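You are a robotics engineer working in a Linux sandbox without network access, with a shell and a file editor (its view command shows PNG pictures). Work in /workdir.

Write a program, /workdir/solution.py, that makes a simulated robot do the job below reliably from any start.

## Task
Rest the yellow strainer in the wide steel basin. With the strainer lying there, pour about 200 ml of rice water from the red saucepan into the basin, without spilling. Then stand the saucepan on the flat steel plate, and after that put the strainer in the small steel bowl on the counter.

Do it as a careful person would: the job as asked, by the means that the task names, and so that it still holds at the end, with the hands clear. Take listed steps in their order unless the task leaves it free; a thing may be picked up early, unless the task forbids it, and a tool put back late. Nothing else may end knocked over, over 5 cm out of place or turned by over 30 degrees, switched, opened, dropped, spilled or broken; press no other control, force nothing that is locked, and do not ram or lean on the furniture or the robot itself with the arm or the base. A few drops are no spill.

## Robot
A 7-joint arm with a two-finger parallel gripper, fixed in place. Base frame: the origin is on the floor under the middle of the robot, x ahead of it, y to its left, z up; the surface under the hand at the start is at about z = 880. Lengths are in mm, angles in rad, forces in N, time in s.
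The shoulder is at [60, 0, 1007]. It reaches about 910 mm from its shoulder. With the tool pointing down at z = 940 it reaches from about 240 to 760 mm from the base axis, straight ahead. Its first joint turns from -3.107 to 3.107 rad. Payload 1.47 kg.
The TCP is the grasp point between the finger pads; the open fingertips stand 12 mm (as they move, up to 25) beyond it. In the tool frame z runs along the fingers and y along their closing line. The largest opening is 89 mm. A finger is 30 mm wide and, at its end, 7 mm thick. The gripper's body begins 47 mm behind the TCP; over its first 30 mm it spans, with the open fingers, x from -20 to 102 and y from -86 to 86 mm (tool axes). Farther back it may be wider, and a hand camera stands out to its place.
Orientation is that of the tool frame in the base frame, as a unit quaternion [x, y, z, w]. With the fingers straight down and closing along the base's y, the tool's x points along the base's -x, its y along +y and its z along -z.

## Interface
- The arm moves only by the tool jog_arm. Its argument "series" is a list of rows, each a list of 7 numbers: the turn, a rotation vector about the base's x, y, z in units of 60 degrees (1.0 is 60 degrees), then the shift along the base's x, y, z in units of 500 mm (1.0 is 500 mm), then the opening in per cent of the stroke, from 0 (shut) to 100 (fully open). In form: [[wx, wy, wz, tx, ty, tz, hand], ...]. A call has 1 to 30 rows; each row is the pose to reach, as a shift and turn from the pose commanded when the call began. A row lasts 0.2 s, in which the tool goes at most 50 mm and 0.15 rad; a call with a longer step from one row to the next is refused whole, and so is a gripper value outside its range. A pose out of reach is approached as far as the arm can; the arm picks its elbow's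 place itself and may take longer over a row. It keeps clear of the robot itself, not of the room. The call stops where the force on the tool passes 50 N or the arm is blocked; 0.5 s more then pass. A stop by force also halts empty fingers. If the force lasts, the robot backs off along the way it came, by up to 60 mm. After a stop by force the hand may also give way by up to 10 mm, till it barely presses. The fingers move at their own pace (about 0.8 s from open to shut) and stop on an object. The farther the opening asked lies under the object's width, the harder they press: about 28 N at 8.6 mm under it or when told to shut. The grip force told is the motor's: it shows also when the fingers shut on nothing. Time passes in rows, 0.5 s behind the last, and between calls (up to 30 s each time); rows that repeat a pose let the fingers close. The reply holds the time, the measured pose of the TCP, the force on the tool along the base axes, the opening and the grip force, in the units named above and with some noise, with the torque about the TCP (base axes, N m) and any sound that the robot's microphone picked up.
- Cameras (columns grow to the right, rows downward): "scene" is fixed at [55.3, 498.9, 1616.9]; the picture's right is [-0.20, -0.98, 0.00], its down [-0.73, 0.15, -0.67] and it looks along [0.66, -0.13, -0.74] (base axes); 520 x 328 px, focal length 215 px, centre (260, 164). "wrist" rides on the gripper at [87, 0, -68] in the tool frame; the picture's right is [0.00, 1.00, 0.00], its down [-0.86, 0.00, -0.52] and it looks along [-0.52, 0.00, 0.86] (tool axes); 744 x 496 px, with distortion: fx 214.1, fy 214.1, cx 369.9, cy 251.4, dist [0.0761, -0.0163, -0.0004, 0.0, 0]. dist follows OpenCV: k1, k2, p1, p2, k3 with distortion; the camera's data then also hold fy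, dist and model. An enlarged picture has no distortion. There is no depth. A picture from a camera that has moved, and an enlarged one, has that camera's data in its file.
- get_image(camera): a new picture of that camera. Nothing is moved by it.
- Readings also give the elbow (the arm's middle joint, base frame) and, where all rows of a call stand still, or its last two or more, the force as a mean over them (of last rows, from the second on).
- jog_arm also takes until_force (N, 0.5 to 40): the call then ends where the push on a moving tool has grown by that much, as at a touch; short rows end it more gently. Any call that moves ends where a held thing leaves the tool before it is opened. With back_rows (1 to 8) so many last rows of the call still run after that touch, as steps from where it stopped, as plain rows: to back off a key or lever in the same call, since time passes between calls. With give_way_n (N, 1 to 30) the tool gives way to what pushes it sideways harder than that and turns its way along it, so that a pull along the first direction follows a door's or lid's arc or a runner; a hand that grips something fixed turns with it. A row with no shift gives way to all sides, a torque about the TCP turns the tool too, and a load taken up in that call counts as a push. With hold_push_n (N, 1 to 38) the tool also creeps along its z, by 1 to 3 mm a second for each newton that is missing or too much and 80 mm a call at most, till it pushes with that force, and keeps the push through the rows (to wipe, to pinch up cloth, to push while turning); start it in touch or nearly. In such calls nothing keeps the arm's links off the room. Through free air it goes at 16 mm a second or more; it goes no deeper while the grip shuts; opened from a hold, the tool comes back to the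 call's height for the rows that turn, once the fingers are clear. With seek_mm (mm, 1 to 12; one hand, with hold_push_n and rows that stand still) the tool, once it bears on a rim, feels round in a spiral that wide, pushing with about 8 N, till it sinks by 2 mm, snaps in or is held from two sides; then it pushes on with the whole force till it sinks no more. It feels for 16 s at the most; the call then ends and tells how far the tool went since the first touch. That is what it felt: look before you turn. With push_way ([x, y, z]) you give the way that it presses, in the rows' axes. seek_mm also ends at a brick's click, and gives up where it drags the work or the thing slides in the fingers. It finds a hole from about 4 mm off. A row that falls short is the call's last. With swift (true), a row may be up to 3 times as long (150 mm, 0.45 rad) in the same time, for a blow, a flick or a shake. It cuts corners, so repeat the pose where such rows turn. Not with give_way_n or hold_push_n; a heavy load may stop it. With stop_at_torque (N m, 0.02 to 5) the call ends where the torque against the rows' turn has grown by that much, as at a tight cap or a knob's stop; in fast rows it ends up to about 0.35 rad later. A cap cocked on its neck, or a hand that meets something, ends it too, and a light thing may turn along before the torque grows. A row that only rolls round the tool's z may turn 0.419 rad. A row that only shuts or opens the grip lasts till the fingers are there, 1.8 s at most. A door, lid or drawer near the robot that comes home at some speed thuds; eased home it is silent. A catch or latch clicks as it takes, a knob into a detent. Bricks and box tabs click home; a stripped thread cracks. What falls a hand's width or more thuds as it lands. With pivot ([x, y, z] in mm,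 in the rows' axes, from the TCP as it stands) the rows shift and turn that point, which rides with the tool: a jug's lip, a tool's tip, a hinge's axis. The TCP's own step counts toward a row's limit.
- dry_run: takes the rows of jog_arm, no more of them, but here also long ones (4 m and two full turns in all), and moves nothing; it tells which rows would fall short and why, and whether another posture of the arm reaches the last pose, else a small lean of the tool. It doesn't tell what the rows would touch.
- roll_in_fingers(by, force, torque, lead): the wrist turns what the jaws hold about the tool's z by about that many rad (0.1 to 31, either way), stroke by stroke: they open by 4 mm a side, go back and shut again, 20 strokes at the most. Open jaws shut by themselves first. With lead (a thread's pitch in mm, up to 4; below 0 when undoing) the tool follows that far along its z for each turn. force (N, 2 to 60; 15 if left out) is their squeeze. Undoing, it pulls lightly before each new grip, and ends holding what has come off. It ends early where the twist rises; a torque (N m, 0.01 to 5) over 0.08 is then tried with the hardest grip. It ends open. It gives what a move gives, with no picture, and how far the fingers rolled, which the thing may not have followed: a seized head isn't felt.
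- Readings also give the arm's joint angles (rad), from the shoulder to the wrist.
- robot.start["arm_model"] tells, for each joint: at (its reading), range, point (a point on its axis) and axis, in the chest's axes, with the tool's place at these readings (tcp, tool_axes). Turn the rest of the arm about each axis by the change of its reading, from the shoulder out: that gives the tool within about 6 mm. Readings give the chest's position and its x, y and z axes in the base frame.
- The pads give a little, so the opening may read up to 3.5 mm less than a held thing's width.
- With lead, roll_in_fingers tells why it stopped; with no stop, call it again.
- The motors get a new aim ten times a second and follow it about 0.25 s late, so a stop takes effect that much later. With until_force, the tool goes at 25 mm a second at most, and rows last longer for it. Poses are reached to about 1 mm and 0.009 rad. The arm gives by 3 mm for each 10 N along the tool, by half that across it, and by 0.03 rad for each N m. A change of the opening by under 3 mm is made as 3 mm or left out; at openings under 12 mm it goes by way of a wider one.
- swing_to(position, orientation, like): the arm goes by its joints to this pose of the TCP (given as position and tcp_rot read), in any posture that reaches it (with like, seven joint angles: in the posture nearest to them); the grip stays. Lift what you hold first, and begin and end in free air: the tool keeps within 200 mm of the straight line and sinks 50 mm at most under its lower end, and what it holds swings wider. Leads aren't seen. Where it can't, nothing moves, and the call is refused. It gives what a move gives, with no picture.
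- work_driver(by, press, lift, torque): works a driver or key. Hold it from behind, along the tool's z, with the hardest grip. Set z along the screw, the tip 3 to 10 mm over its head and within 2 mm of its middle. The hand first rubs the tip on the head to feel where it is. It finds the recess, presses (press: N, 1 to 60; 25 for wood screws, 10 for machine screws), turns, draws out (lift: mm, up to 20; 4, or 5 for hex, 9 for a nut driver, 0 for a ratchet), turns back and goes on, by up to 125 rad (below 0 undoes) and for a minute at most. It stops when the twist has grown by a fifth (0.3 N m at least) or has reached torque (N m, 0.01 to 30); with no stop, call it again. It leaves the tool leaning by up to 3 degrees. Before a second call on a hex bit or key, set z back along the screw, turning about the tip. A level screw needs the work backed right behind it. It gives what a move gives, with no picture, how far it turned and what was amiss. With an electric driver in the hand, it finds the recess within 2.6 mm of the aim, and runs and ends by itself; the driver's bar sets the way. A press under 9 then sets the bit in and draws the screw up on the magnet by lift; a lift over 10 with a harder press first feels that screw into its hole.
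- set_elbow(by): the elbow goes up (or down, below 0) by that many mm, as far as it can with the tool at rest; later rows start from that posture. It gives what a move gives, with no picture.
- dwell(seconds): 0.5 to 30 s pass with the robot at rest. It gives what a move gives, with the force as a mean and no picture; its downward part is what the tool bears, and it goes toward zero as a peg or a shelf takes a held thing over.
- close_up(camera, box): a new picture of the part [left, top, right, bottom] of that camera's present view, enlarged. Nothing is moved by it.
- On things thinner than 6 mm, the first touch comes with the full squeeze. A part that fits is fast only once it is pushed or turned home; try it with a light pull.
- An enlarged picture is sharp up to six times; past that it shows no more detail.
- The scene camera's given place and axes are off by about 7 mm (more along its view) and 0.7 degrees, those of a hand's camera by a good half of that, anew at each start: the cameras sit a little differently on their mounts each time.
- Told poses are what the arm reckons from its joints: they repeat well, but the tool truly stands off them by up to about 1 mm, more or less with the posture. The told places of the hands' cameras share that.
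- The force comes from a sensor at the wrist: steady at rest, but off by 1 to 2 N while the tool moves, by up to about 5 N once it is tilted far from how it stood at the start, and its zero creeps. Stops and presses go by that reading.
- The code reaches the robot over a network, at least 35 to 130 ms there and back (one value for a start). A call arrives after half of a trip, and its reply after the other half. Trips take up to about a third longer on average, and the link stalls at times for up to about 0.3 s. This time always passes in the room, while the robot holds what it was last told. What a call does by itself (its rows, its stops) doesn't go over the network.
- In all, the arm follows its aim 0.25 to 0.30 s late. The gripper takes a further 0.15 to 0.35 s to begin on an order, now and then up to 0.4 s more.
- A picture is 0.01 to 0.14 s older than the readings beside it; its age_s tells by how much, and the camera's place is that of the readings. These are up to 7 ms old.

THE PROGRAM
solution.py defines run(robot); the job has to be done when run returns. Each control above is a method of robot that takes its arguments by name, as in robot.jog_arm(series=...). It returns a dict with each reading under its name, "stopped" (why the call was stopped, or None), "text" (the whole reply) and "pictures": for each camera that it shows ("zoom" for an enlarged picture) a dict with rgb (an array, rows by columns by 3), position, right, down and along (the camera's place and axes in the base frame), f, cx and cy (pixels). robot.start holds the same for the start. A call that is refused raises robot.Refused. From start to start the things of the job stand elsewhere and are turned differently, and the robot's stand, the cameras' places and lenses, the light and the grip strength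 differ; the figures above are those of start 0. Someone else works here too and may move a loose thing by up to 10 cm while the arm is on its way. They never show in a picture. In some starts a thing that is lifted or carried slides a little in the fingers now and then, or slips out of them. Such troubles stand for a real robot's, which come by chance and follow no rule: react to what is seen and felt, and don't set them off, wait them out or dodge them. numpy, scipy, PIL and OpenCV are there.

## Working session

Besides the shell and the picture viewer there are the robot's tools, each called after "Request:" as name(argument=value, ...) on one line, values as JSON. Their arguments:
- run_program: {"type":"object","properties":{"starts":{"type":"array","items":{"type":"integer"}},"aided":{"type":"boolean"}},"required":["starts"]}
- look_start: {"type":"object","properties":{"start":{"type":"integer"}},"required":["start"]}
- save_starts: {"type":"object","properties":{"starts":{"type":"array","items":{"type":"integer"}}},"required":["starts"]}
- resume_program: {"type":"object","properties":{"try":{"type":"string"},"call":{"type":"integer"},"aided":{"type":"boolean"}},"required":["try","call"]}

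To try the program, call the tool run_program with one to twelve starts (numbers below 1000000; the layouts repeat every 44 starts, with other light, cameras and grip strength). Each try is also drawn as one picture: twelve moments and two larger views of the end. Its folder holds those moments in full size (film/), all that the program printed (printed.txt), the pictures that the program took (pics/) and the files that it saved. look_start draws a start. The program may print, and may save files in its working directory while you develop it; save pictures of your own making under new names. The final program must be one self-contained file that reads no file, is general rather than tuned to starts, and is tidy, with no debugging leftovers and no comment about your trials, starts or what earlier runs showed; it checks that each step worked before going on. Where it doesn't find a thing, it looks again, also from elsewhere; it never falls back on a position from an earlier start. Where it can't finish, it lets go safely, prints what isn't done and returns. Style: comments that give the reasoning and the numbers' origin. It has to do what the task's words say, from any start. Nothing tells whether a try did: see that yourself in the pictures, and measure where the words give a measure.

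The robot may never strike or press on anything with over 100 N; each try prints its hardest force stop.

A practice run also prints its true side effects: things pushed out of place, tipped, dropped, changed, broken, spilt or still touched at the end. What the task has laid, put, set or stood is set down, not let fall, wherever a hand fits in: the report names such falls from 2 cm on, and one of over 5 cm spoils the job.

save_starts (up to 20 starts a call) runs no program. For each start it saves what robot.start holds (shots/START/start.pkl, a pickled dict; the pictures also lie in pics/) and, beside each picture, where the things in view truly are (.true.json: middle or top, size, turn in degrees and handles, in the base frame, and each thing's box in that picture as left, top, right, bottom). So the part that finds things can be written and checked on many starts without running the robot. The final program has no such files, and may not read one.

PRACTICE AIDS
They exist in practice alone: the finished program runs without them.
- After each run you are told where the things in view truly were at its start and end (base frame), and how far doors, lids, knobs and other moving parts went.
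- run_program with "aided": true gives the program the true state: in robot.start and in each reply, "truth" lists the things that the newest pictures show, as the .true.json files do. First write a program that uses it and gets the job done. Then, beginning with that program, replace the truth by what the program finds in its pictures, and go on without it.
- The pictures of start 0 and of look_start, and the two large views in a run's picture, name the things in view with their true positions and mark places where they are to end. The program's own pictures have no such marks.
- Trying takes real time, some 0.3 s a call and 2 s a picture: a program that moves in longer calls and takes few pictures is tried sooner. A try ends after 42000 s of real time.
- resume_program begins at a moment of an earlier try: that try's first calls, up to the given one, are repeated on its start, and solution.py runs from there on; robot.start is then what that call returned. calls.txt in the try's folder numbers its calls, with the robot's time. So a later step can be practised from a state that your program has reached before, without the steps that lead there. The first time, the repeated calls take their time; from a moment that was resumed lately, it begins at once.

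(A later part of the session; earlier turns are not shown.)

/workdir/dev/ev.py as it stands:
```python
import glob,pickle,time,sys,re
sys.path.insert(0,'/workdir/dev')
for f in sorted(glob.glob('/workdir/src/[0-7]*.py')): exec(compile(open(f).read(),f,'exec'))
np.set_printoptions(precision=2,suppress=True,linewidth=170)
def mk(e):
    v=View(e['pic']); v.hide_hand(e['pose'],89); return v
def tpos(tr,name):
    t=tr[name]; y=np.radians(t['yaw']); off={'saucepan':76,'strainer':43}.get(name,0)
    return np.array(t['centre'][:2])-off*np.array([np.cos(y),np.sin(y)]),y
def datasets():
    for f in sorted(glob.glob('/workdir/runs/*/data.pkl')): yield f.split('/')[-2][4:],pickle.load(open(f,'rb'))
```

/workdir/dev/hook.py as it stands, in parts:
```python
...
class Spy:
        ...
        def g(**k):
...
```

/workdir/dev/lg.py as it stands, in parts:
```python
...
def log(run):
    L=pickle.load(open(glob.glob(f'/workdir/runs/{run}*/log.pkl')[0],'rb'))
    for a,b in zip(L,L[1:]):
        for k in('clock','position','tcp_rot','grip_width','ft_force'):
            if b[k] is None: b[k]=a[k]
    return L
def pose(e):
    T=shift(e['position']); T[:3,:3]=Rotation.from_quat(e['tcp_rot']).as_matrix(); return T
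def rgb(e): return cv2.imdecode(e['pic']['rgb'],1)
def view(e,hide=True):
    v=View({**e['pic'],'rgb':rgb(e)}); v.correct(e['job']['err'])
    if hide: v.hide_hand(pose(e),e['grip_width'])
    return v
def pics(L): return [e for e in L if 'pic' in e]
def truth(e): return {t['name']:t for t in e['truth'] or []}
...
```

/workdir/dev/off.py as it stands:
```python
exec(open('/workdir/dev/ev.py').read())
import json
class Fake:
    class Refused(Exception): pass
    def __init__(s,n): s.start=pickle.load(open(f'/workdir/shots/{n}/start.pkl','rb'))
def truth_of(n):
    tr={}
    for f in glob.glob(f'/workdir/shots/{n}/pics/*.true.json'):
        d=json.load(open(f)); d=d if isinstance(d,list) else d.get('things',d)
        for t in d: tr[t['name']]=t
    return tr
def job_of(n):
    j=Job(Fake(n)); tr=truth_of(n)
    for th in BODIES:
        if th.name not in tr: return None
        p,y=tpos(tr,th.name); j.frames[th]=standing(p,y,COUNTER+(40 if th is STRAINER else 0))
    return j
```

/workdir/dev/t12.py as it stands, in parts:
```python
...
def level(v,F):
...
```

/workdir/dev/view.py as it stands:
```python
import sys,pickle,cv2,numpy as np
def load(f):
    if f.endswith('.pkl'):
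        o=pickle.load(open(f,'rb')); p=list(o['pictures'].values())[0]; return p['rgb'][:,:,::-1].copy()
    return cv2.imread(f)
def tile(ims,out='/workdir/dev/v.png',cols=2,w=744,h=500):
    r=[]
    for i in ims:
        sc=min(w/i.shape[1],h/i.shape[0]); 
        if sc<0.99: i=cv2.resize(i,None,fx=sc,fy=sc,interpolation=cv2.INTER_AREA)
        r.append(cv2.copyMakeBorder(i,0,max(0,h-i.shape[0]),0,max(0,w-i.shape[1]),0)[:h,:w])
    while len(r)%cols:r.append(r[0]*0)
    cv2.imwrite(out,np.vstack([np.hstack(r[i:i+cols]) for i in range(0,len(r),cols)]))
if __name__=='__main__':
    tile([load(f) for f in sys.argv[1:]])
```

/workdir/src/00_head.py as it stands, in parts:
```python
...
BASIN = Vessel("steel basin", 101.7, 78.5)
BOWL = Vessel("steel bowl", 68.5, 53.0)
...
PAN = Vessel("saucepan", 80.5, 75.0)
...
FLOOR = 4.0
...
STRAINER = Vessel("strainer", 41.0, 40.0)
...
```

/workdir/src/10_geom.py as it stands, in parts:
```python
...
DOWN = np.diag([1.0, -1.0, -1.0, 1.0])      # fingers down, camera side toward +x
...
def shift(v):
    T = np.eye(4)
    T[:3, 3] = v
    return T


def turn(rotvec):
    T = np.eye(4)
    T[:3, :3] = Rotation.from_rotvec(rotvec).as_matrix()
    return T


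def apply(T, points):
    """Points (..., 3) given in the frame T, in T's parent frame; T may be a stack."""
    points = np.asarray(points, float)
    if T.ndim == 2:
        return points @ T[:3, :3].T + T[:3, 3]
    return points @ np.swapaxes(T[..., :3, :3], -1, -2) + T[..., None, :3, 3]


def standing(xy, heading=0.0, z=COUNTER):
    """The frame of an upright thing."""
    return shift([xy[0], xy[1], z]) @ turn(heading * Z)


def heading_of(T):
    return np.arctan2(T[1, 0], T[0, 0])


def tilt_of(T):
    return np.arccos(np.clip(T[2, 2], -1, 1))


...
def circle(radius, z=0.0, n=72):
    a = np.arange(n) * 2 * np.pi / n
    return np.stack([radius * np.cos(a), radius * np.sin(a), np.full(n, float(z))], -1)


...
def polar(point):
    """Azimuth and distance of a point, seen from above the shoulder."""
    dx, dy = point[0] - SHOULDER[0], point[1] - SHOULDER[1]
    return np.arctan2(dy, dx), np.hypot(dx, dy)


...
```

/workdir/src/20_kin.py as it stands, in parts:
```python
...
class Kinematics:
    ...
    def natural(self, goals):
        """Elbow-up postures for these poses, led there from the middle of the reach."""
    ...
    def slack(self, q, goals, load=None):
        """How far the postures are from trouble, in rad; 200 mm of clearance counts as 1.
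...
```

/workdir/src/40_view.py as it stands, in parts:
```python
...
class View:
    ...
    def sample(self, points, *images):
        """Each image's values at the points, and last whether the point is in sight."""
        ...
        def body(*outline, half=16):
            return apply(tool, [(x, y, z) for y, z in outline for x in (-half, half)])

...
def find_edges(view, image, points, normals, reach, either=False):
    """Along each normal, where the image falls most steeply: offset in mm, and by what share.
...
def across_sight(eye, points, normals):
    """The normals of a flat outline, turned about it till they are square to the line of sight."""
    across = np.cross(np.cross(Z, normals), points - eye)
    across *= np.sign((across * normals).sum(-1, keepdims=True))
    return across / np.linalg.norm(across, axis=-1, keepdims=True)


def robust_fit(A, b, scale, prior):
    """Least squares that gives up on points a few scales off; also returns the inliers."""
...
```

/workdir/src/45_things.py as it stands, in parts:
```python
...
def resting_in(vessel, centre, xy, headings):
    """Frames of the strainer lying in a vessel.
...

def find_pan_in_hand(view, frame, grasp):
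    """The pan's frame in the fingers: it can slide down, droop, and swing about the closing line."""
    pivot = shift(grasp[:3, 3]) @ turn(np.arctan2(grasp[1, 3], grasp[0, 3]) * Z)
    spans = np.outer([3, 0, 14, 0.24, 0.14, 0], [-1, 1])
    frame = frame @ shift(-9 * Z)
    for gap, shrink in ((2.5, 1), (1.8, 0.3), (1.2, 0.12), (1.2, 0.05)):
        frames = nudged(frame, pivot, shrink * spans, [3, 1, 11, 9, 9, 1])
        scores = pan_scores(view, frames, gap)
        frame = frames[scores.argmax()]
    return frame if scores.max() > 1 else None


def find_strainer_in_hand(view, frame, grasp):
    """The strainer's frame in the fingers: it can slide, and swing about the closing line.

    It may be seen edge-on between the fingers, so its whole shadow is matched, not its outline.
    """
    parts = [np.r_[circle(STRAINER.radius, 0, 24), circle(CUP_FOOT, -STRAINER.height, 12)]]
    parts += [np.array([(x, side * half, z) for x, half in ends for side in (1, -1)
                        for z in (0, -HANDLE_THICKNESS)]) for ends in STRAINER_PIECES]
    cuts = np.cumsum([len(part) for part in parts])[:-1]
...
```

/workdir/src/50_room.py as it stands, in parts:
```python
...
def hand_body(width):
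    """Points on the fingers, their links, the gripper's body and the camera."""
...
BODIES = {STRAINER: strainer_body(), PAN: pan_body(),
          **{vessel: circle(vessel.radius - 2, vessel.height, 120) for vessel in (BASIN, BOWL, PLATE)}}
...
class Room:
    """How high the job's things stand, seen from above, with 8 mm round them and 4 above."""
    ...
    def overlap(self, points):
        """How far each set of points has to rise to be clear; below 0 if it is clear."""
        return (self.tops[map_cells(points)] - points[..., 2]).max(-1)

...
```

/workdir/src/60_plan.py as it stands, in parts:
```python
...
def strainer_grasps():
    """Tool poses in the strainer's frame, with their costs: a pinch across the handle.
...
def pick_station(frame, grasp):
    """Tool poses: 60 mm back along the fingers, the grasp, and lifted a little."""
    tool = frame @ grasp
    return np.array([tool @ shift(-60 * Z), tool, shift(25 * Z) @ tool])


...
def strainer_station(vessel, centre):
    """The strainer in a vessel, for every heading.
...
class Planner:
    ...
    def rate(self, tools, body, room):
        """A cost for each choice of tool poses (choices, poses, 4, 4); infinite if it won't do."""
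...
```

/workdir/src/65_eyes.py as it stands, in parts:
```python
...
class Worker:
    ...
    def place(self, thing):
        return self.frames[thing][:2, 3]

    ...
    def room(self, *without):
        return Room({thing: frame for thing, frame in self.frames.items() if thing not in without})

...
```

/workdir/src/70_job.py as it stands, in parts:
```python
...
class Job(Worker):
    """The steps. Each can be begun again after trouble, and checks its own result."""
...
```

View /workdir/dev/v.png

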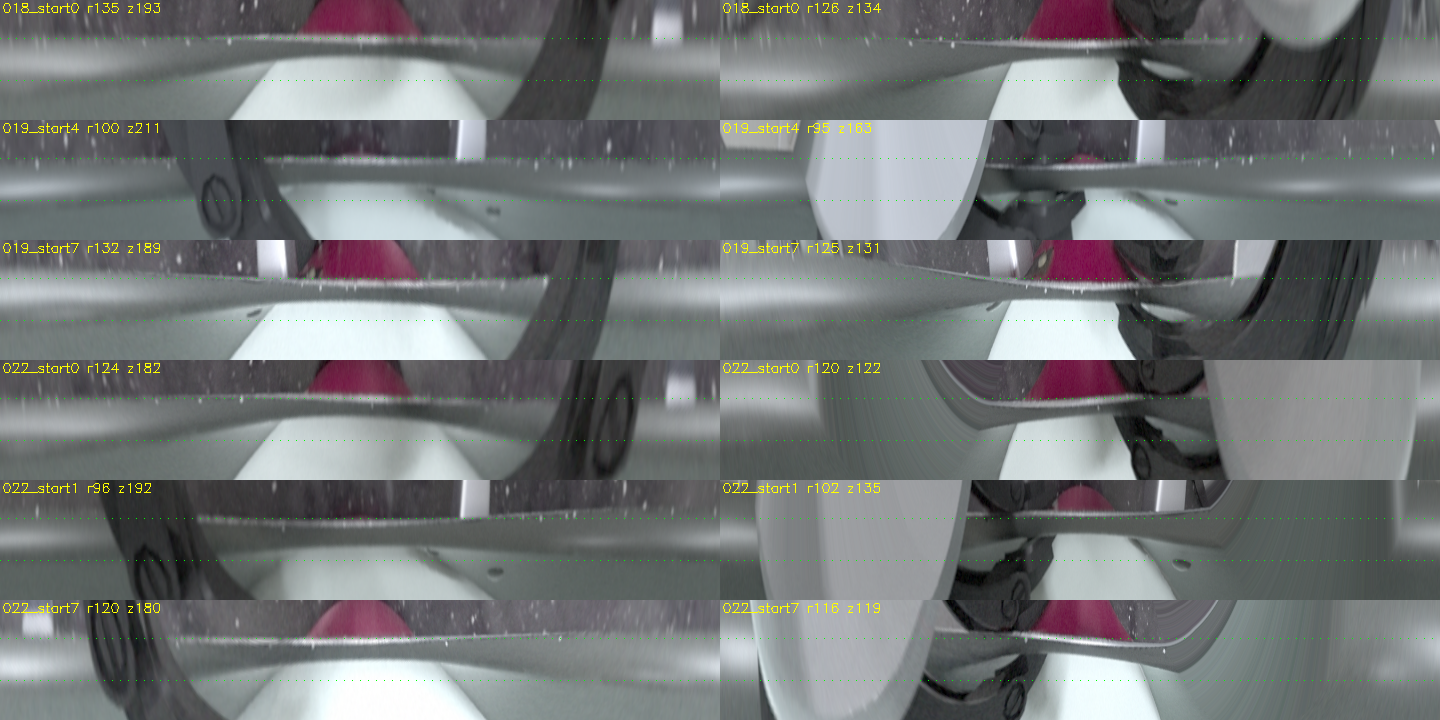

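```bash
cd /workdir && cat > dev/fit.py <<'E'
GEO=np.array([80.5,74.5, 73.0,72.5, 70.0,1.5, 69.3,73.2])
def outline(frame,level,g):
    n=circle(1.0,n=120); up=frame[2,:3]
    z=level-71*(n@up)/up[2]
    r=g[6]+(g[7]-g[6])*(z-3)/65
    z=level-r*(n@up)/up[2]
    return np.stack([g[0]*n+g[1]*Z,g[4]*n+g[5]*Z,g[2]*n+g[3]*Z,r[:,None]*n+z[:,None]*Z])
def fit_pan(view,frame,grasp,level,free,dbg=None):
    pivot=shift(grasp[:3,3])@turn(np.arctan2(grasp[1,3],grasp[0,3])*Z)
    posed=lambda p: frame@pivot@shift(p[:3])@turn(p[3:6])@np.linalg.inv(pivot)
    world=lambda p,g=GEO: apply(posed(p),outline(posed(p),level+p[6],g))
    n=circle(1.0,n=120); p=np.zeros(7); free=np.array(free,float)
    red=cv2.GaussianBlur(view.red,(0,0),1.0); green=view.rgb[...,1]
    images=[100-200*np.clip(red,-1,RC),100+100*red,green,green]
    for reach,scale,first in SCHED:
        F=posed(p); P=outline(F,level+p[6],GEO); eye=apply(np.linalg.inv(F),view.position)
        at=lambda pts,z: np.linalg.norm((pts+(eye-pts)*(z-pts[:,2:])/(eye[2]-pts[:,2:]))[:,:2],axis=1)
        shows=np.array([np.ones(120,bool),(n@eye>80)&(at(P[1],75)>83),at(P[2],level+p[6])<60,(at(P[3],72)<70)&(P[3,:,2]>9)])
        shows[:first]=False
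        m=across_sight(eye,P,n)@F[:3,:3].T; W=world(p)
        E=[find_edges(view,images[i],W[i],m[i],reach) for i in range(4)]
        off=np.array([e[0] for e in E]); good=shows&(np.array([e[1] for e in E])>np.array(TH)[:,None])
        A=np.stack([((world(p+d)-W)*m).sum(-1)[good]*1000 for d in np.eye(7)/1000],1)
        w=(110/np.linalg.norm(W-view.position,axis=-1))[good]**WP
        q,inl=robust_fit(A*w[:,None],(off[good]+A@p)*w,scale,(PR*scale/free)**2)
        if dbg is not None:
            B=np.stack([((world(p,GEO+d)-W)*m).sum(-1)[good]*1000 for d in np.eye(8)/1000],1)
            dbg.update(A=A*w[:,None],B=B*w[:,None],r=(off[good]+A@(p-q))*w,inl=inl,kind=np.nonzero(good)[0],W=W,E=(W+off[...,None]*m)[good],vis=shows&view.sample(W)[0],prior=(PR*scale/free)**2)
        p=q
    return posed(p),level+p[6],p
SCHED=[(30,3,2),(20,2,2),(8,1,0),(5,.6,0),(3,.4,0),(3,.4,0)]; TH=[0.04,0.04,0.25,0.25]; RC=0.1; WP=0.5; PR=5
E
cat > dev/a5.py <<'E'
exec(open('/workdir/dev/lg.py').read().split("if __name__")[0]); exec(open('dev/fit.py').read())
D=pickle.load(open('dev/pan.pkl','rb'))
S=[]
for k,d in enumerate(D):
    first=d['G'] is not None and D[k-1]['G'] is None; e=d['e']
    chk=e.get('tag')=='check' and D[k-1]['i']!=d['i']-1
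    if d['G'] is None: p,y=tpos(truth(e),'saucepan'); S.append((d,view(e),standing(p,y),shift([72,0,48]),38,[2,2,2,.005,.005,.005,5]))
    elif first: S.append((d,view(e),pose(e)@np.linalg.inv(d['G']),d['G'],38,[2,2,2,.03,.03,.01,5]))
    elif chk:
        j=sum(x[0]['run']==d['run'] and x[0]['e'].get('tag')=='check' for x in S)
        S.append((d,view(e),pose(e)@np.linalg.inv(d['G']),d['G'],[38,32,28][j],[2,2,12,.15,.15,.04,4]))
for it in range(5):
    H=np.diag([1e6,1e6,1,1,1,1,1,1.]); g=np.zeros(8)
    for d,v,F0,G,lev,free in S:
        x={}; F,l,p=fit_pan(v,F0,G,lev,free,x)
        w=1/(1+(x['r']/.6)**2)**2; A,B=x['A'],x['B']; N=np.linalg.inv(A.T@(A*w[:,None])+np.diag(x['prior'])); C=B.T@(A*w[:,None])
        H+=B.T@(B*w[:,None])-C@N@C.T; g+=B.T@(w*x['r'])
        if it==4:
            t=truth(d['e'])['saucepan']
            print(d['run'],d['i'],'tilt',t['tilt'],f'{np.degrees(tilt_of(F)):.1f}','err',(np.array(t['centre'])-apply(F,[76,0,42])).round(),'p',p[:3].round(1),np.degrees(p[3:6]).round(1),f'lev {l:.1f}',[f"{x['inl'][x['kind']==k].sum()}/{x['vis'][k].sum()}" for k in range(4)])
    GEO+=np.linalg.solve(H,g); print(GEO)
E
python3 dev/a5.py
```

```text
[80.5  74.5  73.97 72.21 71.47  2.44 69.9  71.55]
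[80.5  74.5  74.48 72.44 72.17  3.6  70.62 70.75]
[80.5  74.5  74.72 72.61 72.48  4.38 71.1  70.33]
[80.5  74.5  74.85 72.72 72.63  4.78 71.46 70.05]
018_start0 42 tilt 0 0.0 err [ 0. -0. -0.] p [-0.4  0.4  0.3] [-0.  0. -0.] lev 38.0 ['85/101', '35/35', '11/11', '53/55']
018_start0 49 tilt 0 0.4 err [-1. -2. -0.] p [-0.7  0.6  0.2] [-0.3 -0.2 -0.1] lev 36.6 ['51/69', '32/32', '12/12', '44/44']
018_start2 43 tilt 0 0.0 err [1. 1. 0.] p [-1.6 -0.1 -0.3] [ 0. -0.  0.] lev 37.4 ['76/100', '35/35', '11/11', '54/55']
018_start2 50 tilt 0 0.4 err [1. 2. 1.] p [-0.4  0.5 -0.5] [ 0.3 -0.3 -0. ] lev 36.0 ['34/65', '30/30', '11/12', '38/44']
018_start3 54 tilt 0 0.0 err [0. 0. 0.] p [ 0.3  0.4 -0.3] [-0.  0. -0.] lev 37.7 ['90/101', '34/34', '8/8', '48/56']
018_start3 61 tilt 0 0.2 err [ 0. -1. -0.] p [-0.9  0.9  0.1] [-0.1  0.1 -0.1] lev 35.7 ['52/64', '29/29', '10/11', '42/45']
019_start1 45 tilt 0 0.0 err [ 0. -1. -1.] p [0.3 0.8 0.9] [-0.  0. -0.] lev 38.5 ['78/101', '34/34', '8/8', '52/55']
019_start1 52 tilt 0 0.3 err [ 0. -1. -1.] p [-0.4  0.3  0.5] [ 0.4  0.1 -0. ] lev 36.3 ['35/63', '30/30', '11/11', '46/46']
019_start4 49 tilt 0 0.0 err [-0. -0.  0.] p [ 0.1 -0.  -0.3] [-0. -0.  0.] lev 38.6 ['84/97', '0/0', '0/0', '58/69']
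019_start4 56 tilt 0 0.3 err [ 1. -2. -0.] p [-0.8 -0.1  0. ] [0.2 0.2 0. ] lev 36.6 ['54/66', '0/0', '0/0', '53/58']
019_start6 52 tilt 0 0.0 err [-0. -0.  0.] p [-0.1 -0.3 -0.3] [ 0. -0.  0.] lev 37.8 ['87/102', '35/36', '12/12', '52/56']
019_start6 59 tilt 0 0.1 err [-1. -3.  1.] p [0.1 0.3 0.2] [ 0.1  0.3 -0. ] lev 36.2 ['39/69', '32/32', '12/12', '45/45']
019_start7 49 tilt 0 0.0 err [-1. -0. -1.] p [-0.  -0.9  1. ] [0. 0. 0.] lev 38.1 ['89/102', '34/35', '11/11', '55/56']
019_start7 56 tilt 0 0.2 err [-1.  0. -1.] p [-0.9 -0.2  1. ] [-0.4  0.1  0. ] lev 36.8 ['28/74', '31/31', '12/12', '45/46']
022_start0 43 tilt 0 0.0 err [ 0. -1.  0.] p [-0.4  0.8 -0.2] [-0.  0. -0.] lev 38.1 ['88/96', '33/33', '5/5', '55/56']
022_start0 50 tilt 2 0.6 err [-0. -1.  2.] p [-0.1  0.7  0.2] [-0.1  0.2 -0.1] lev 37.6 ['16/28', '29/29', '12/13', '43/44']
022_start0 64 tilt 13 13.2 err [ 0. -1. -0.] p [-0.1 -0.4 -3.6] [-0.9 -0.9  0.4] lev 36.3 ['22/31', '30/30', '12/13', '46/46']
022_start0 71 tilt 13 13.6 err [-0. -0. -0.] p [-0.1 -0.3 -3. ] [-0.8 -1.   0.5] lev 32.5 ['21/31', '30/30', '12/13', '46/47']
022_start0 78 tilt 13 13.6 err [ 1. -1. -0.] p [ 0.1 -0.3 -3.2] [-0.8 -1.1  0.6] lev 27.9 ['21/31', '30/30', '12/13', '45/46']
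022_start1 45 tilt 0 0.0 err [ 1. -1. -1.] p [0.1 0.8 1. ] [ 0.  0. -0.] lev 38.7 ['85/95', '0/0', '0/0', '54/63']
022_start1 52 tilt 1 0.3 err [ 1. -1.  1.] p [ 0.4  1.  -0.2] [-0.3  0.2 -0.1] lev 38.1 ['13/27', '20/21', '0/0', '49/51']
022_start1 84 tilt 25 18.8 err [ -7.  -1. -24.] p [ 0.4  0.  -6.8] [-2.4 -1.  -0.1] lev 37.7 ['9/41', '4/19', '0/0', '7/52']
022_start1 91 tilt 27 19.1 err [ -9.  -2. -27.] p [ 0.4  0.  -4.6] [-3.8 -0.8 -0.1] lev 32.0 ['6/37', '3/16', '0/0', '8/53']
022_start1 98 tilt 27 18.4 err [-11.  -3. -27.] p [ 0.3  0.1 -5.8] [-4.2 -0.5 -0.2] lev 27.7 ['6/37', '3/15', '0/0', '10/52']
022_start6 48 tilt 0 0.0 err [-0. -1.  1.] p [ 0.  -1.3 -0.7] [0. 0. 0.] lev 38.0 ['85/98', '31/32', '5/5', '52/58']
022_start6 55 tilt 1 0.4 err [-0. -0.  1.] p [-0.3 -0.7  0.1] [-0.3  0.6  0.1] lev 36.7 ['17/27', '29/30', '12/13', '45/46']
022_start6 64 tilt 19 18.7 err [-0.  1.  0.] p [-0.2 -0.2 -0.4] [-0.1  1.2  0.4] lev 36.2 ['16/25', '30/30', '12/12', '36/48']
022_start6 71 tilt 18 18.8 err [0. 1. 1.] p [-0.5  0.1 -0.9] [-0.3  1.1  0.8] lev 29.3 ['13/30', '30/30', '11/12', '46/48']
022_start6 78 tilt 19 19.9 err [2. 2. 5.] p [-0.9 -0.5 -2.8] [0.1 0.3 0.8] lev 24.7 ['12/34', '30/31', '11/12', '47/48']
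022_start7 49 tilt 0 0.0 err [-1. -0. -1.] p [-0.1 -0.7  0.6] [0. 0. 0.] lev 38.2 ['85/96', '31/33', '0/0', '55/57']
022_start7 56 tilt 1 0.4 err [-1. -1.  2.] p [ 0.6 -1.3  0.1] [-0.2  0.3  0.1] lev 38.8 ['17/28', '29/29', '12/12', '45/46']
022_start7 69 tilt 15 15.2 err [2. 1. 0.] p [ 0.7  0.2 -3.1] [ 0.7 -0.9 -0.2] lev 36.4 ['16/33', '30/30', '12/12', '48/49']
022_start7 76 tilt 15 15.2 err [ 2.  0. -1.] p [ 0.8  0.  -2.1] [ 0.5 -0.8  0.1] lev 30.8 ['17/31', '30/30', '12/12', '47/47']
022_start7 83 tilt 15 15.4 err [3. 0. 0.] p [ 1.  -0.1 -3.2] [ 0.8 -0.9  0. ] lev 25.6 ['13/32', '30/30', '12/12', '46/47']
[80.5  74.5  74.93 72.82 72.71  5.03 71.7  69.88]
```

```bash
cd /workdir && sed -i 's/^GEO=.*/GEO=np.array([80.5,74.5, 74.8,72.7, 72.6,4.8, 70.2,71.8])/' dev/fit.py && cat > dev/a6.py <<'E'
exec(open('/workdir/dev/lg.py').read().split("if __name__")[0]); exec(open('dev/fit.py').read())
D=pickle.load(open('dev/pan.pkl','rb'))
for k,d in enumerate(D):
    e=d['e']
    if e.get('tag')!='check' or d['run']=='022_start1': continue
    j=sum(x['run']==d['run'] and x['e'].get('tag')=='check' for x in D[:k])//2
    x={}; F,l,p=fit_pan(view(e),pose(e)@np.linalg.inv(d['G']),d['G'],[36,30,26][j],[2,2,12,.15,.15,.04,10],x)
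    s=x['kind']==3
    print(d['run'],d['i'],f"t{e['clock']:.2f} age{e['pic'].get('age_s')} {np.degrees(tilt_of(F)):.1f} lev {l:.1f}",p[:3].round(1),np.degrees(p[3:6]).round(1),x['r'][s][::4].round(1))
E
python3 dev/a6.py; python3 dev/lg.py 022_start6 115 156
```

```text
022_start0 64 t124.00 age0.031 13.1 lev 35.6 [ 0.1 -0.1 -3.6] [-0.9 -0.8  0.5] [ 0.2  0.2 -0.  -0.  -0.2 -0.  -0.  -0.2 -0.2 -0.2 -0.2  0.2]
022_start0 65 t124.00 age0.021 13.2 lev 35.6 [ 0.1 -0.1 -3.5] [-0.9 -0.9  0.5] [ 0.2  0.2 -0.  -0.  -0.2 -0.   0.2 -0.  -0.2 -0.2 -0.2  0.2]
022_start0 71 t138.40 age0.049 13.4 lev 32.1 [ 0.  -0.1 -3.2] [-0.9 -0.9  0.6] [ 0.5  0.2  0.2 -0.  -0.2 -0.4 -0.  -0.  -0.  -0.2  0.2  0.7]
022_start0 72 t138.40 age0.039 13.4 lev 32.2 [-0.  -0.1 -3.3] [-0.9 -0.9  0.5] [ 0.7  0.2  0.2 -0.  -0.2 -0.2 -0.  -0.2 -0.  -0.   0.4  0.7]
022_start0 78 t153.20 age0.042 13.6 lev 27.6 [ 0.3 -0.1 -3.2] [-0.9 -1.   0.6] [ 0.1  0.3  0.3 -0.   0.2 -0.2 -0.2 -0.2  0.   0.  -0.   0.1]
022_start0 79 t153.20 age0.032 13.6 lev 27.6 [ 0.2 -0.2 -3.2] [-0.9 -1.   0.6] [ 0.2  0.4 -0.  -0.   0.2 -0.2 -0.2 -0.2 -0.   0.2 -0.   0.2]
022_start6 64 t121.00 age0.041 18.8 lev 35.2 [-0.2 -0.4 -0.1] [-0.2  1.1  0.2] [-1.1  0.  -0.4 -0.4 -0.4  0.4  0.4  0.2  0. ]
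022_start6 65 t121.00 age0.048 18.7 lev 35.3 [-0.1 -0.4 -0.1] [-0.1  1.2  0.2] [-1.1 -0.2 -0.4 -0.4  0.2  0.3  0.2  0.2 -0. ]
022_start6 71 t135.60 age0.046 18.6 lev 27.5 [-0.  -0.2  0.2] [-0.7  1.2  0.3] [-0.9 -0.2  0.   0.2  0.2  0.   0.   0.   0.   0.   0.   0. ]
022_start6 72 t135.60 age0.043 18.6 lev 27.6 [-0.1 -0.3 -0. ] [-0.6  1.2  0.3] [-0.8 -0.2  0.   0.   0.2  0.   0.  -0.  -0.   0.2 -0.  -0. ]
022_start6 78 t150.60 age0.035 18.9 lev 21.1 [ 0.1 -0.4 -0.2] [-0.6  1.2 -0. ] [ 0.7 -0.4 -0.4 -0.4 -0.  -0.2  0.6 -0.  -0.   0.4  0.2  0.9]
022_start6 79 t150.60 age0.032 18.9 lev 21.5 [-0.  -0.1 -0.2] [-0.6  1.2  0.1] [-0.  -0.4 -0.2 -0.   0.4 -0.   0.4 -0.2 -0.2 -0.  -0.  -0. ]
022_start7 69 t132.70 age0.123 15.2 lev 35.5 [ 1.1 -0.1 -2.9] [ 0.7 -0.9 -0.4] [ 0.4 -0.  -0.2 -0.2 -0.2 -0.  -0.   0.2 -0.   0.2  0.2  0.5]
022_start7 70 t132.70 age0.103 15.0 lev 35.3 [ 1.2 -0.  -2.8] [ 0.7 -0.8 -0.4] [ 0.4  0.  -0.3 -0.2 -0.  -0.  -0.   0.2 -0.  -0.   0.2  0.6]
022_start7 76 t147.10 age0.109 15.4 lev 30.0 [ 1.1 -0.2 -1.6] [ 0.4 -1.  -0.1] [ 0.   0.2 -0.2 -0.4  0.2 -0.   0.  -0.2 -0.2  0.   0.   0.4]
022_start7 77 t147.10 age0.099 15.3 lev 30.1 [ 1.1 -0.2 -1.7] [ 0.5 -0.9 -0.1] [ 0.  -0.  -0.2 -0.4  0.2 -0.  -0.  -0.  -0.  -0.   0.   0.4]
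022_start7 83 t161.90 age0.105 15.5 lev 24.5 [ 1.2 -0.2 -2.2] [ 0.6 -1.  -0.2] [ 0.2  0.  -0.4 -0.6 -0.2 -0.2 -0.2 -0.  -0.  -0.   0.2  0.2]
022_start7 84 t161.90 age0.128 15.4 lev 24.4 [ 1.4 -0.2 -2. ] [ 0.5 -0.9 -0.3] [ 0.4  0.  -0.4 -0.6 -0.4 -0.2 -0.2  0.   0.   0.   0.2  0.4]
60 116 jog  ['go', 'go'] [ 406 -319 1035] 5.2 [-0.3, 0.4, -8.9] 
61 116 get 16 ['glance', '_g'] [ 406 -319 1035] 5.2 [-0.3, 0.4, -8.9] 
62 118 jog  ['tilt', '_pour'] [ 405 -322 1043] 5.5 [-0.2, 0.8, -9.5] 
63 121 dwe  ['rest', 'weigh'] [ 405 -322 1044] 5.5 [-0.08, 0.53, -9.38] 
64 121 get 17 ['check', '_pour'] [ 405 -322 1044] 5.5 [0.0, 0.3, -9.4] 
65 121 get 18 ['check', '_pour'] [ 405 -322 1044] 5.5 [0.0, 0.3, -9.4] 
66 123 jog  ['tilt', '_pour'] [ 407 -318 1047] 5.2 [1.9, 0.7, -4.9] 
67 128 jog  ['tilt', '_pour'] [ 409 -313 1062] 5.2 [0.7, 1.1, -8.2] 
68 128 clo 19 ['zoom_at', '_pour'] [ 409 -313 1062] 5.2 [0.7, 1.1, -8.2] 
69 133 jog  ['tilt', '_pour'] [ 405 -322 1044] 5.2 [-0.3, 0.6, -7.9] 
70 136 dwe  ['rest', 'weigh'] [ 405 -322 1044] 5.2 [-0.26, 0.63, -7.81] 
71 136 get 20 ['check', '_pour'] [ 405 -322 1044] 5.2 [-0.2, 0.5, -7.9] 
72 136 get 21 ['check', '_pour'] [ 405 -322 1044] 5.2 [-0.2, 0.5, -7.9] 
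73 138 jog  ['tilt', '_pour'] [ 408 -316 1056] 5.2 [0.8, 0.6, -6.9] 
74 143 jog  ['tilt', '_pour'] [ 412 -309 1069] 5.2 [0.7, 0.7, -8.6] 
75 143 clo 22 ['zoom_at', '_pour'] [ 412 -309 1069] 5.2 [0.7, 0.7, -8.6] 
76 148 jog  ['tilt', '_pour'] [ 405 -322 1044] 5.2 [-0.2, 0.7, -7.3] 
77 151 dwe  ['rest', 'weigh'] [ 405 -322 1044] 5.2 [-0.11, 0.64, -7.38] 
78 151 get 23 ['check', '_pour'] [ 405 -322 1044] 5.2 [-0.1, 0.6, -7.3] 
79 151 get 24 ['check', '_pour'] [ 405 -322 1044] 5.2 [-0.1, 0.6, -7.3] 
80 153 jog  ['tilt', '_pour'] [ 406 -319 1035] 5.2 [-0.4, 0.4, -6.8] 
81 154 jog  ['go', 'go'] [ 407 -319 1052] 5.2 [-0.5, 0.1, -6.6] 
```

```bash
cd /workdir
python3 - <<'E'
import re
s=open('/workdir/src/45_things.py').read()
a=s.index('def find_pan_in_hand'); b=s.index('def find_strainer_in_hand')
new='''def pan_circles(frame, level):
    """The pan's lip, its foot, the shoulder inside the lip and the water's edge, in its own frame.

    level is the water's height over the foot, on the pan's axis.
    """
    normals, up = circle(1.0, n=120), frame[2, :3]
    shore = PAN_BORE, level - PAN_BORE * (normals @ up)[:, None] / up[2]
    return np.stack([radius * normals + z * Z for radius, z in (PAN_LIP, PAN_FOOT, PAN_SHOULDER, shore)])


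def fit_pan(view, images, frame, pinch, level, start):
    """Fit the held pan to the edges of its four circles: the share that fits, its frame, the level.

    The unknowns, which begin at start, are a shift and a turn at the pinch and the level's change.
    """
    def placed(unknowns):
        moved = frame @ pinch @ shift(unknowns[:3]) @ turn(unknowns[3:6]) @ np.linalg.inv(pinch)
        return moved, pan_circles(moved, level + unknowns[6])

    def passing(points, z):
        """How far from the pan's axis the lines of sight to these points pass that height."""
        return np.linalg.norm((points + (eye - points) * (z - points[:, 2:]) / (eye[2] - points[:, 2:]))[:, :2], axis=1)

    normals, unknowns = circle(1.0, n=120), np.array(start, float)
    # The water's two edges are so strong that they are found from far off; the others join later.
    for reach, scale, faint in ((25, 3, False), (15, 2, False), (8, 1, True), (5, 0.6, True), *[(3, 0.4, True)] * 2):
        moved, circles = placed(unknowns)
        eye, points = apply(np.linalg.inv(moved), view.position), apply(moved, circles)
        lip, foot, shoulder, shore = circles
        shows = view.sample(points)[0] & [
            np.full(len(lip), faint),
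            faint & (normals @ eye > PAN.radius) & (passing(foot, PAN.height) > PAN.radius + 2),
            passing(shoulder, level) < PAN_BORE - 10,
            (passing(shore, PAN_SHOULDER[1]) < PAN_BORE) & (shore[:, 2] > FLOOR + 5)]
        across = across_sight(eye, circles, normals) @ moved[:3, :3].T
        offsets, falls = np.swapaxes([find_edges(view, *edge, reach) for edge in zip(images, points, across)], 0, 1)
        good = shows & (falls > [[0.04], [0.04], [0.25], [0.25]])
        A = np.stack([((apply(*placed(unknowns + step)) - points) * across).sum(-1)[good] / 1e-3
                      for step in 1e-3 * np.eye(7)], 1)
        # The wall stays between the pads: it can slide down, swing and droop, but little else.
        freedom = np.array([2, 2, 20, 0.2, 0.2, 0.08, 30 if faint else 5])
        unknowns, inliers = robust_fit(A, offsets[good] + A @ unknowns, scale, (4 * scale / freedom) ** 2)
    return inliers.sum() / max(shows.sum(), 60), placed(unknowns)[0], level + unknowns[6]


def find_pan_in_hand(view, frame, grasp, level):
    """The pan's frame in the fingers and its water level, or None.

    The pan is greener inside than what lies behind it, red outside, and the water is light.
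    """
    red, green = cv2.GaussianBlur(view.red, (0, 0), 1.0), view.rgb[..., 1].copy()
    images = 100 - 200 * np.minimum(red, 0.1), 100 + 100 * red, green, green
    pinch = shift(grasp[:3, 3]) @ turn(np.arctan2(grasp[1, 3], grasp[0, 3]) * Z)
    slides = [(0, 0, 0)] + [(-down, swing, -down / 150) for down in (10, 22) for swing in (0, 0.14, -0.14)]
    fits = []
    for slide in slides:
        fits.append(fit_pan(view, images, frame, pinch, level, [0, 0, *slide, 0, 0]))
        if fits[-1][0] > 0.7:
            break
    share, *found = max(fits, key=lambda fit: fit[0])
    find_pan_in_hand.dbg = share, len(fits)
    return found if share > 0.45 else None


'''
s=s[:a]+new+s[b:]
open('/workdir/src/45_things.py','w').write(s)
open('/workdir/src/00_head.py','a').write('PAN_LIP, PAN_SHOULDER, PAN_FOOT, PAN_BORE = (80.5, 74.5), (74.8, 72.7), (72.6, 4.8), 71.0\n')
E
cat > dev/a6.py <<'E'
exec(open('/workdir/dev/lg.py').read().split("if __name__")[0])
D=pickle.load(open('dev/pan.pkl','rb'))
out=[]; t0=time.time(); n=0
for k,d in enumerate(D):
    e=d['e']
    if d['G'] is None: G=None; print(*out,sep=' | '); out=[d['run']]; lev=37; tk=e['clock']; continue
    if D[k-1]['i']==d['i']-1: continue
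    if G is None: G=d['G']
    if e.get('tag')=='check' and any(x['e'].get('tag')=='check' for x in D[k-2:k]): lev-=5
    if 'stand_pan_on_plate' in e['stack'] and d['run'][:3]!='022': lev=24
    r=find_pan_in_hand(view(e),pose(e)@np.linalg.inv(G),G,lev); t=truth(e).get('saucepan'); sh,nf=find_pan_in_hand.dbg; n+=1
    if r is None: out.append(f"{d['i']} None {sh:.2f}"); continue
    F,l=r; G=np.linalg.inv(F)@pose(e)
    if e.get('tag')=='check': lev=l
    out.append(f"{d['i']}{e.get('tag',' ')[0]} s{sh:.2f}/{nf} L{l:.1f}"+(f" e{np.linalg.norm(np.array(t['centre'])-apply(F,[76,0,42])):.0f} t{np.degrees(tilt_of(F))-t['tilt']:.0f}" if t else ''))
print(*out,sep=' | '); print((time.time()-t0)/n)
E
python3 dev/a6.py
```

```text
018_start0 | 49  s0.86/1 L36.3 e1 t0 | 55  s0.76/1 L37.2 e1 t0 | 58  s0.83/1 L35.7 e1 t0 | 60  s0.82/1 L35.8 e1 t-0 | 78  s0.90/1 L21.9 e1 t-0 | 83  s0.79/1 L22.1 e2 t0 | 85  s0.75/1 L20.4 e2 t0
018_start2 | 50  s0.75/1 L36.0 e2 t0 | 55  s0.77/1 L37.6 e2 t-0 | 58  s0.81/1 L35.5 e2 t-0 | 60  s0.79/1 L35.7 e1 t0 | 76  s0.72/1 L25.8 e3 t0 | 81  s0.52/7 L22.2 e2 t-1 | 83  s0.65/7 L24.9 e2 t-1
018_start3 | 61  s0.91/1 L35.5 e2 t0 | 64  s0.79/1 L35.1 e2 t0 | 67  s0.87/1 L35.7 e2 t0 | 85  s0.64/7 L28.0 e2 t0 | 88  s0.56/7 L28.7 e3 t1 | 90  s0.54/7 L20.3 e3 t0
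019_start1 | 52  s0.82/1 L36.0 e2 t1 | 55  s0.77/1 L37.5 e1 t0 | 58  s0.75/1 L35.4 e1 t0 | 60  s0.78/1 L36.3 e2 t0 | 62  s0.75/1 L36.2 e2 t-0 | 65  s0.78/1 L36.2 e1 t0 | 77  s0.65/7 L32.7 e2 t0 | 80  s0.79/1 L32.7 e2 t0 | 92  s0.64/7 L23.4 e3 t-0 | 95  s0.78/1 L25.5 e3 t-1 | 107  s0.59/7 L13.4 e3 t-0 | 110  s0.69/7 L22.8 e4 t0 | 115  s0.87/1 L21.1 e4 t0
019_start4 | 56  s0.86/1 L36.4 e2 t0 | 61  s0.80/1 L37.5 e3 t-0 | 64  s0.89/1 L36.6 e4 t-0 | 67  s0.81/1 L35.3 e4 t0 | 79  s0.57/7 L36.2 e4 t1 | 82  s0.80/1 L34.4 e4 t0 | 94  s0.52/7 L27.4 e4 t1 | 97  s0.77/1 L27.5 e4 t0 | 109  s0.56/7 L16.9 e6 t0 | 112  s0.79/1 L21.2 e6 t1 | 118  s0.73/1 L24.3 e5 t-1 | 122  s0.83/1 L22.7 e6 t0
019_start6 | 59  s0.79/1 L35.9 e4 t0
019_start7 | 56  s0.71/1 L35.6 e2 t0 | 61  s0.90/1 L36.1 e1 t0 | 64  s0.78/1 L34.7 e2 t-0 | 67  s0.80/1 L36.2 e2 t0 | 79  s0.65/7 L32.1 e2 t0 | 82  s0.81/1 L32.4 e2 t-1 | 94  s0.67/7 L22.4 e3 t0 | 97  s0.83/1 L25.8 e2 t0 | 109  s0.58/7 L12.4 e3 t0 | 112  s0.81/1 L20.8 e3 t0 | 116  s0.81/1 L18.4 e3 t-0 | 121  s0.77/1 L21.1 e3 t1
022_start0 | 50  s0.91/1 L37.5 e2 t-1 | 56  s0.75/1 L34.0 e1 t1 | 59  s0.81/1 L34.8 e1 t-0 | 61  s0.78/1 L40.3 e7 t-0 | 64c s0.90/1 L36.0 e0 t0 | 71c s0.89/1 L32.4 e1 t0 | 78c s0.91/1 L27.9 e0 t0 | 83  s0.87/1 L27.2 e1 t1 | 88  s0.68/7 L27.1 e2 t-0 | 90  s0.71/1 L27.3 e2 t0
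022_start1 | 52  s0.85/1 L36.7 e1 t-1 | 55  s0.88/1 L35.8 e3 t1 | 58  s0.61/7 L34.0 e3 t1 | 60  s0.69/7 L35.8 e3 t0 | 62  s0.70/7 L35.5 e3 t1 | 64  s0.69/7 L35.2 e2 t1 | 66  s0.65/7 L35.2 e2 t1 | 70  s0.90/1 L34.9 e2 t0 | 73  s0.71/1 L35.3 e2 t0 | 75  s0.58/7 L42.3 e8 t3 | 77  s0.64/7 L42.3 e7 t2 | 79  s0.58/7 L41.1 e9 t3 | 81  s0.63/7 L35.9 e2 t-0 | 84c s0.70/7 L36.8 e2 t0 | 91c s0.61/7 L20.1 e3 t-0 | 98c s0.60/7 L12.6 e4 t1 | 106  s0.72/1 L16.1 e10 t1 | 128  s0.76/1 L17.2 e12 t1 | 134  s0.47/7 L16.2 e11 t0 | 140  s0.77/1 L17.4 e13 t0 | 142  s0.70/1 L17.0 e13 t-0 | 144  s0.65/7 L16.7 e14 t-1 | 146  s0.63/7 L17.0 e13 t-0
022_start6 | 55  s0.86/1 L36.1 e1 t-0 | 58  s0.90/1 L36.3 e1 t1 | 61  s0.72/1 L37.6 e3 t1 | 64c s0.79/1 L35.5 e1 t-0 | 71c s0.89/1 L27.6 e1 t1 | 78c s0.85/1 L21.1 e1 t0 | 84  s0.72/1 L22.5 e2 t0 | 87  s0.71/5 L22.6 e2 t-0 | 89  s0.66/7 L23.1 e3 t-0 | 95  s0.72/1 L21.9 e2 t-0 | 98  s0.70/7 L22.0 e2 t-0 | 111  s0.62/7 L21.5 e4 t-0 | 114  s0.65/7 L24.2 e6 t0 | 116  s0.62/7 L22.7 e3 t-1
022_start7 | 56  s0.88/1 L39.9 e4 t-1 | 61  s0.70/6 L38.0 e2 t0 | 64  s0.66/7 L39.9 e8 t1 | 66  s0.68/7 L35.6 e4 t1 | 69c s0.88/1 L35.2 e3 t0 | 76c s0.88/1 L30.1 e3 t0 | 83c s0.88/1 L24.2 e3 t0 | 89  s0.84/1 L26.4 e5 t1 | 92  s0.81/1 L25.0 e3 t-1
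0.09129063288370769
```

```bash
cd /workdir && python3 - <<'E'
s=open('/workdir/src/45_things.py').read()
s=s.replace('''def pan_circles(frame, level):
    """The pan's lip, its foot, the shoulder inside the lip and the water's edge, in its own frame.

    level is the water's height over the foot, on the pan's axis.
    """
    normals, up = circle(1.0, n=120), frame[2, :3]
''','''def pan_circles(level, up):
    """The pan's lip, its foot, the shoulder inside the lip and the water's edge, in its own frame.

    level is the water's height over the foot, on the pan's axis; up is square to its surface.
    """
    normals = circle(1.0, n=120)
''')
s=s.replace('''def fit_pan(view, images, frame, pinch, level, start):''','''def fit_pan(view, images, frame, pinch, level, slosh, start):''')
s=s.replace('''are a shift and a turn at the pinch and the level's change.
''','''are a shift and a turn at the pinch, the level's change,
    and the slope of the water, which may be about as large as slosh.
''')
s=s.replace("pan_circles(moved, level + unknowns[6])","pan_circles(level + unknowns[6], moved[2, :3] + [*unknowns[7:], 0])")
s=s.replace("1e-3 * np.eye(7)]","1e-3 * np.eye(9)]").replace("30 if faint else 5])","30 if faint else 5, slosh, slosh])")
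s=s.replace("def find_pan_in_hand(view, frame, grasp, level):","def find_pan_in_hand(view, frame, grasp, level, slosh):").replace("level, [0, 0, *slide, 0, 0])","level, slosh, [0, 0, *slide, 0, 0, 0, 0])")
open('/workdir/src/45_things.py','w').write(s)
E
sed -i "s/G,lev); t=/G,lev,float(sys.argv[1]) if e.get('tag')=='check' else float(sys.argv[2])); t=/" dev/a6.py; python3 dev/a6.py 0.01 0.15 | grep -E "^(022|018_start3|0\.)"
```

```text
018_start3 | 61  s0.91/1 L36.2 e2 t0 | 64  s0.79/1 L36.6 e2 t0 | 67  s0.87/1 L35.9 e2 t0 | 85  s0.71/1 L14.2 e3 t0 | 88  s0.60/7 L25.0 e3 t1 | 90  s0.63/7 L25.6 e2 t0
022_start0 | 50  s0.92/1 L36.8 e1 t-1 | 56  s0.90/1 L36.1 e1 t1 | 59  s0.83/1 L36.6 e1 t-0 | 61  s0.81/1 L35.9 e1 t0 | 64c s0.91/1 L35.8 e0 t0 | 71c s0.89/1 L32.4 e0 t0 | 78c s0.90/1 L27.8 e0 t1 | 83  s0.92/1 L28.2 e1 t1 | 88  s0.69/7 L24.8 e2 t-1 | 90  s0.73/1 L26.0 e1 t-0
022_start1 | 52  s0.86/1 L37.3 e1 t-1 | 55  s0.89/1 L34.7 e3 t0 | 58  s0.68/7 L35.8 e3 t-0 | 60  s0.69/7 L36.7 e3 t0 | 62  s0.70/4 L37.2 e3 t-0 | 64  s0.70/7 L35.9 e3 t1 | 66  s0.67/7 L35.7 e3 t1 | 70  s0.92/1 L36.5 e3 t0 | 73  s0.72/1 L35.7 e3 t0 | 75  s0.60/7 L41.8 e8 t3 | 77  s0.63/7 L39.9 e8 t4 | 79  s0.60/7 L42.3 e9 t4 | 81  s0.61/7 L42.5 e8 t2 | 84c s0.68/7 L37.8 e3 t-0 | 91c s0.56/7 L20.2 e4 t-1 | 98c s0.60/7 L12.8 e6 t1 | 106  s0.70/7 L17.3 e12 t1 | 128  s0.78/1 L16.0 e14 t1 | 134  s0.68/7 L8.1 e13 t1 | 140  s0.75/1 L17.6 e14 t-0 | 142  s0.72/1 L16.8 e14 t-0 | 144  s0.64/7 L15.8 e16 t-1 | 146  s0.65/7 L15.0 e15 t-0
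022_start6 | 55  s0.85/1 L35.7 e1 t-0 | 58  s0.90/1 L35.3 e1 t1 | 61  s0.78/1 L35.2 e1 t0 | 64c s0.79/1 L35.5 e1 t-0 | 71c s0.90/1 L27.5 e1 t1 | 78c s0.88/1 L21.2 e1 t-0 | 84  s0.73/1 L21.4 e1 t0 | 87  s0.68/7 L22.5 e1 t0 | 89  s0.63/7 L21.7 e1 t-1 | 95  s0.73/1 L22.1 e2 t-0 | 98  s0.70/2 L22.5 e1 t-0 | 111  s0.62/7 L20.3 e3 t-0 | 114  s0.64/7 L24.1 e4 t-0 | 116  s0.63/7 L24.3 e4 t-1
022_start7 | 56  s0.89/1 L39.2 e3 t-1 | 61  s0.71/1 L38.9 e3 t0 | 64  s0.71/2 L29.8 e3 t0 | 66  s0.78/1 L27.8 e3 t0 | 69c s0.87/1 L35.1 e3 t0 | 76c s0.89/1 L30.1 e3 t0 | 83c s0.88/1 L24.2 e3 t0 | 89  s0.84/1 L25.8 e3 t0 | 92  s0.81/1 L25.4 e3 t-1
0.08899704406135961
```

```bash
cd /workdir && cat > dev/a7.py <<'E'
exec(open('/workdir/dev/off.py').read()); exec(open('/workdir/dev/lg.py').read().split("from view import tile")[1].split("if __name__")[0])
L=log('022_start7'); e=pics(L)[-1]; j=Job(Fake(7))
N={t.name:t for t in BODIES}; j.frames={N[k]:v for k,v in e['job']['frames'].items()}
for t,F in j.frames.items(): print(t.name,F[:3,3].round(),round(np.degrees(heading_of(F))),round(np.degrees(tilt_of(F))),np.round(polar(F[:3,3]),2))
G=strainer_grasps(); picks=np.array([pick_station(j.frames[STRAINER],g) for g,_ in G]); body=hand_body(48)
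print('overlap',j.room(STRAINER).overlap(apply(picks,body)).round())
goals=picks.reshape(-1,4,4); k=j.arm.kinematics; print('slack',k.slack(k.natural(goals),goals,body[::3]).reshape(6,-1))
print(j.planner.rate(picks,body,j.room(STRAINER)))
for g,_ in G: print(j.planner.rate(strainer_station(BOWL,j.place(BOWL))@g,j.body(STRAINER,g),j.room(STRAINER,BOWL)).min())
E
python3 dev/a7.py
```

```text
steel basin [ 337. -153.  880.] 0 0 [ -0.5  316.45]
steel plate [400. 297. 880.] 0 0 [  0.72 451.45]
steel bowl [748.   3. 880.] 0 0 [  0.   688.01]
strainer [ 330. -166.  931.] 44 17 [ -0.55 316.97]
saucepan [397. 294. 884.] 175 0 [  0.72 446.95]
overlap [[ -53.    7.  -18.]
 [-133.    2.  -23.]
 [ -71.   11.  -14.]
 [ -71.   11.  -14.]
 [ -52.    2.  -23.]
 [-102.    6.  -19.]]
slack [[0.88 0.84 0.88]
 [0.71 0.71 0.72]
 [0.79 0.67 0.73]
 [0.79 0.67 0.73]
 [0.64 0.55 0.59]
 [0.56 0.49 0.52]]
[inf inf inf inf inf inf]
1.3606517393099198
1.3996075728848625
1.3200333529069186
1.4261310357943007
2.369339344141089
2.1135981828889046
```

```bash
cd /workdir && cat > dev/a7.py <<'E'
exec(open('/workdir/dev/off.py').read()); exec(open('/workdir/dev/lg.py').read().split("from view import tile")[1].split("if __name__")[0])
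for f in sorted(glob.glob('runs/*/log.pkl')):
    r=f.split('/')[1]
    if r[:3] not in('018','019','022'): continue
    o=[];last=None
    for i,e in enumerate(log(r)):
        t=truth(e)
        if 'pic' in e and 'strainer' in t and 'steel basin' in t and e['job']['held']!='strainer':
            p,y=tpos(t,'strainer'); d=p-t['steel basin']['centre'][:2]
            if np.linalg.norm(d)<70:
                a=np.array([d@[np.cos(y),np.sin(y)],d@[-np.sin(y),np.cos(y)]])
                if last is None or np.abs(a-last).max()>2: o.append((round(e['clock']),*a.round().astype(int).tolist(),t['strainer']['tilt'])); last=a
    print(r,o)
c=np.array([500.,0]); R=Room({BASIN:standing(c)}); body=hand_body(48)
for s in (130,142,100,85):
  for depth in (9.5,13):
    print(s,depth,end=': ')
    for off in range(-45,46,5):
        F=resting_in(BASIN,c,c+[off,0],np.array(0.))[0]
        ov=[R.overlap(apply(F@shift([s,0,-2.5])@turn(np.pi*Z)@DOWN@turn(np.radians(l)*Y)@shift(-depth*Z),body)) for l in(0,20,35)]
        print(f"{off}:"+''.join('.' if x>=0 else 'Y' for x in ov),end=' ')
    print()
E
python3 dev/a7.py
```

```text
018_start0 [(69, 4, 1, 18)]
018_start1 []
018_start2 [(70, 10, -1, 19)]
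018_start3 [(90, 5, 0, 18)]
019_start1 [(79, 11, 0, 20)]
019_start4 [(81, 5, -3, 19)]
019_start6 [(79, -3, 1, 17)]
019_start7 [(75, 15, -1, 20)]
022_start0 [(70, 14, 1, 20), (146, 16, 0, 20)]
022_start1 [(80, 11, 0, 20), (116, 4, -3, 46), (118, -4, 4, 20), (139, -20, 3, 27), (143, -13, 3, 31), (149, -17, 3, 32), (157, -22, 5, 36), (164, -18, 8, 31), (171, -21, 10, 34), (178, -17, 21, 27)]
022_start6 [(82, 15, -1, 20)]
022_start7 [(78, -11, -1, 16)]
130 9.5: -45:... -40:... -35:Y.. -30:.YY -25:... -20:... -15:... -10:... -5:Y.. 0:YYY 5:YYY 10:YYY 15:YYY 20:YYY 25:YYY 30:YYY 35:YYY 40:YYY 45:YYY 
130 13: -45:... -40:... -35:YY. -30:.YY -25:... -20:... -15:... -10:..Y -5:Y.Y 0:YYY 5:YYY 10:YYY 15:YYY 20:YYY 25:YYY 30:YYY 35:YYY 40:YYY 45:YYY 
142 9.5: -45:.Y. -40:... -35:... -30:... -25:... -20:... -15:YY. -10:YYY -5:YYY 0:YYY 5:YYY 10:YYY 15:YYY 20:YYY 25:YYY 30:YYY 35:YYY 40:YYY 45:YYY 
142 13: -45:.Y. -40:..Y -35:..Y -30:... -25:..Y -20:..Y -15:YYY -10:YYY -5:YYY 0:YYY 5:YYY 10:YYY 15:YYY 20:YYY 25:YYY 30:YYY 35:YYY 40:YYY 45:YYY 
100 9.5: -45:YYY -40:YYY -35:YYY -30:... -25:... -20:... -15:... -10:... -5:Y.. 0:.YY 5:... 10:... 15:... 20:... 25:Y.. 30:YYY 35:YYY 40:YYY 45:YYY 
100 13: -45:YYY -40:YYY -35:YYY -30:... -25:... -20:... -15:... -10:... -5:Y.. 0:.YY 5:... 10:... 15:... 20:..Y 25:Y.Y 30:YYY 35:YYY 40:YYY 45:YYY 
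85 9.5: -45:YYY -40:YYY -35:YYY -30:YYY -25:YYY -20:YYY -15:... -10:... -5:... 0:... 5:... 10:Y.. 15:.YY 20:... 25:... 30:... 35:... 40:Y.. 45:YYY 
85 13: -45:YYY -40:YYY -35:YYY -30:YYY -25:YYY -20:YYY -15:... -10:... -5:... 0:... 5:... 10:Y.. 15:.YY 20:... 25:... 30:... 35:... 40:Y.Y 45:YYY 
```

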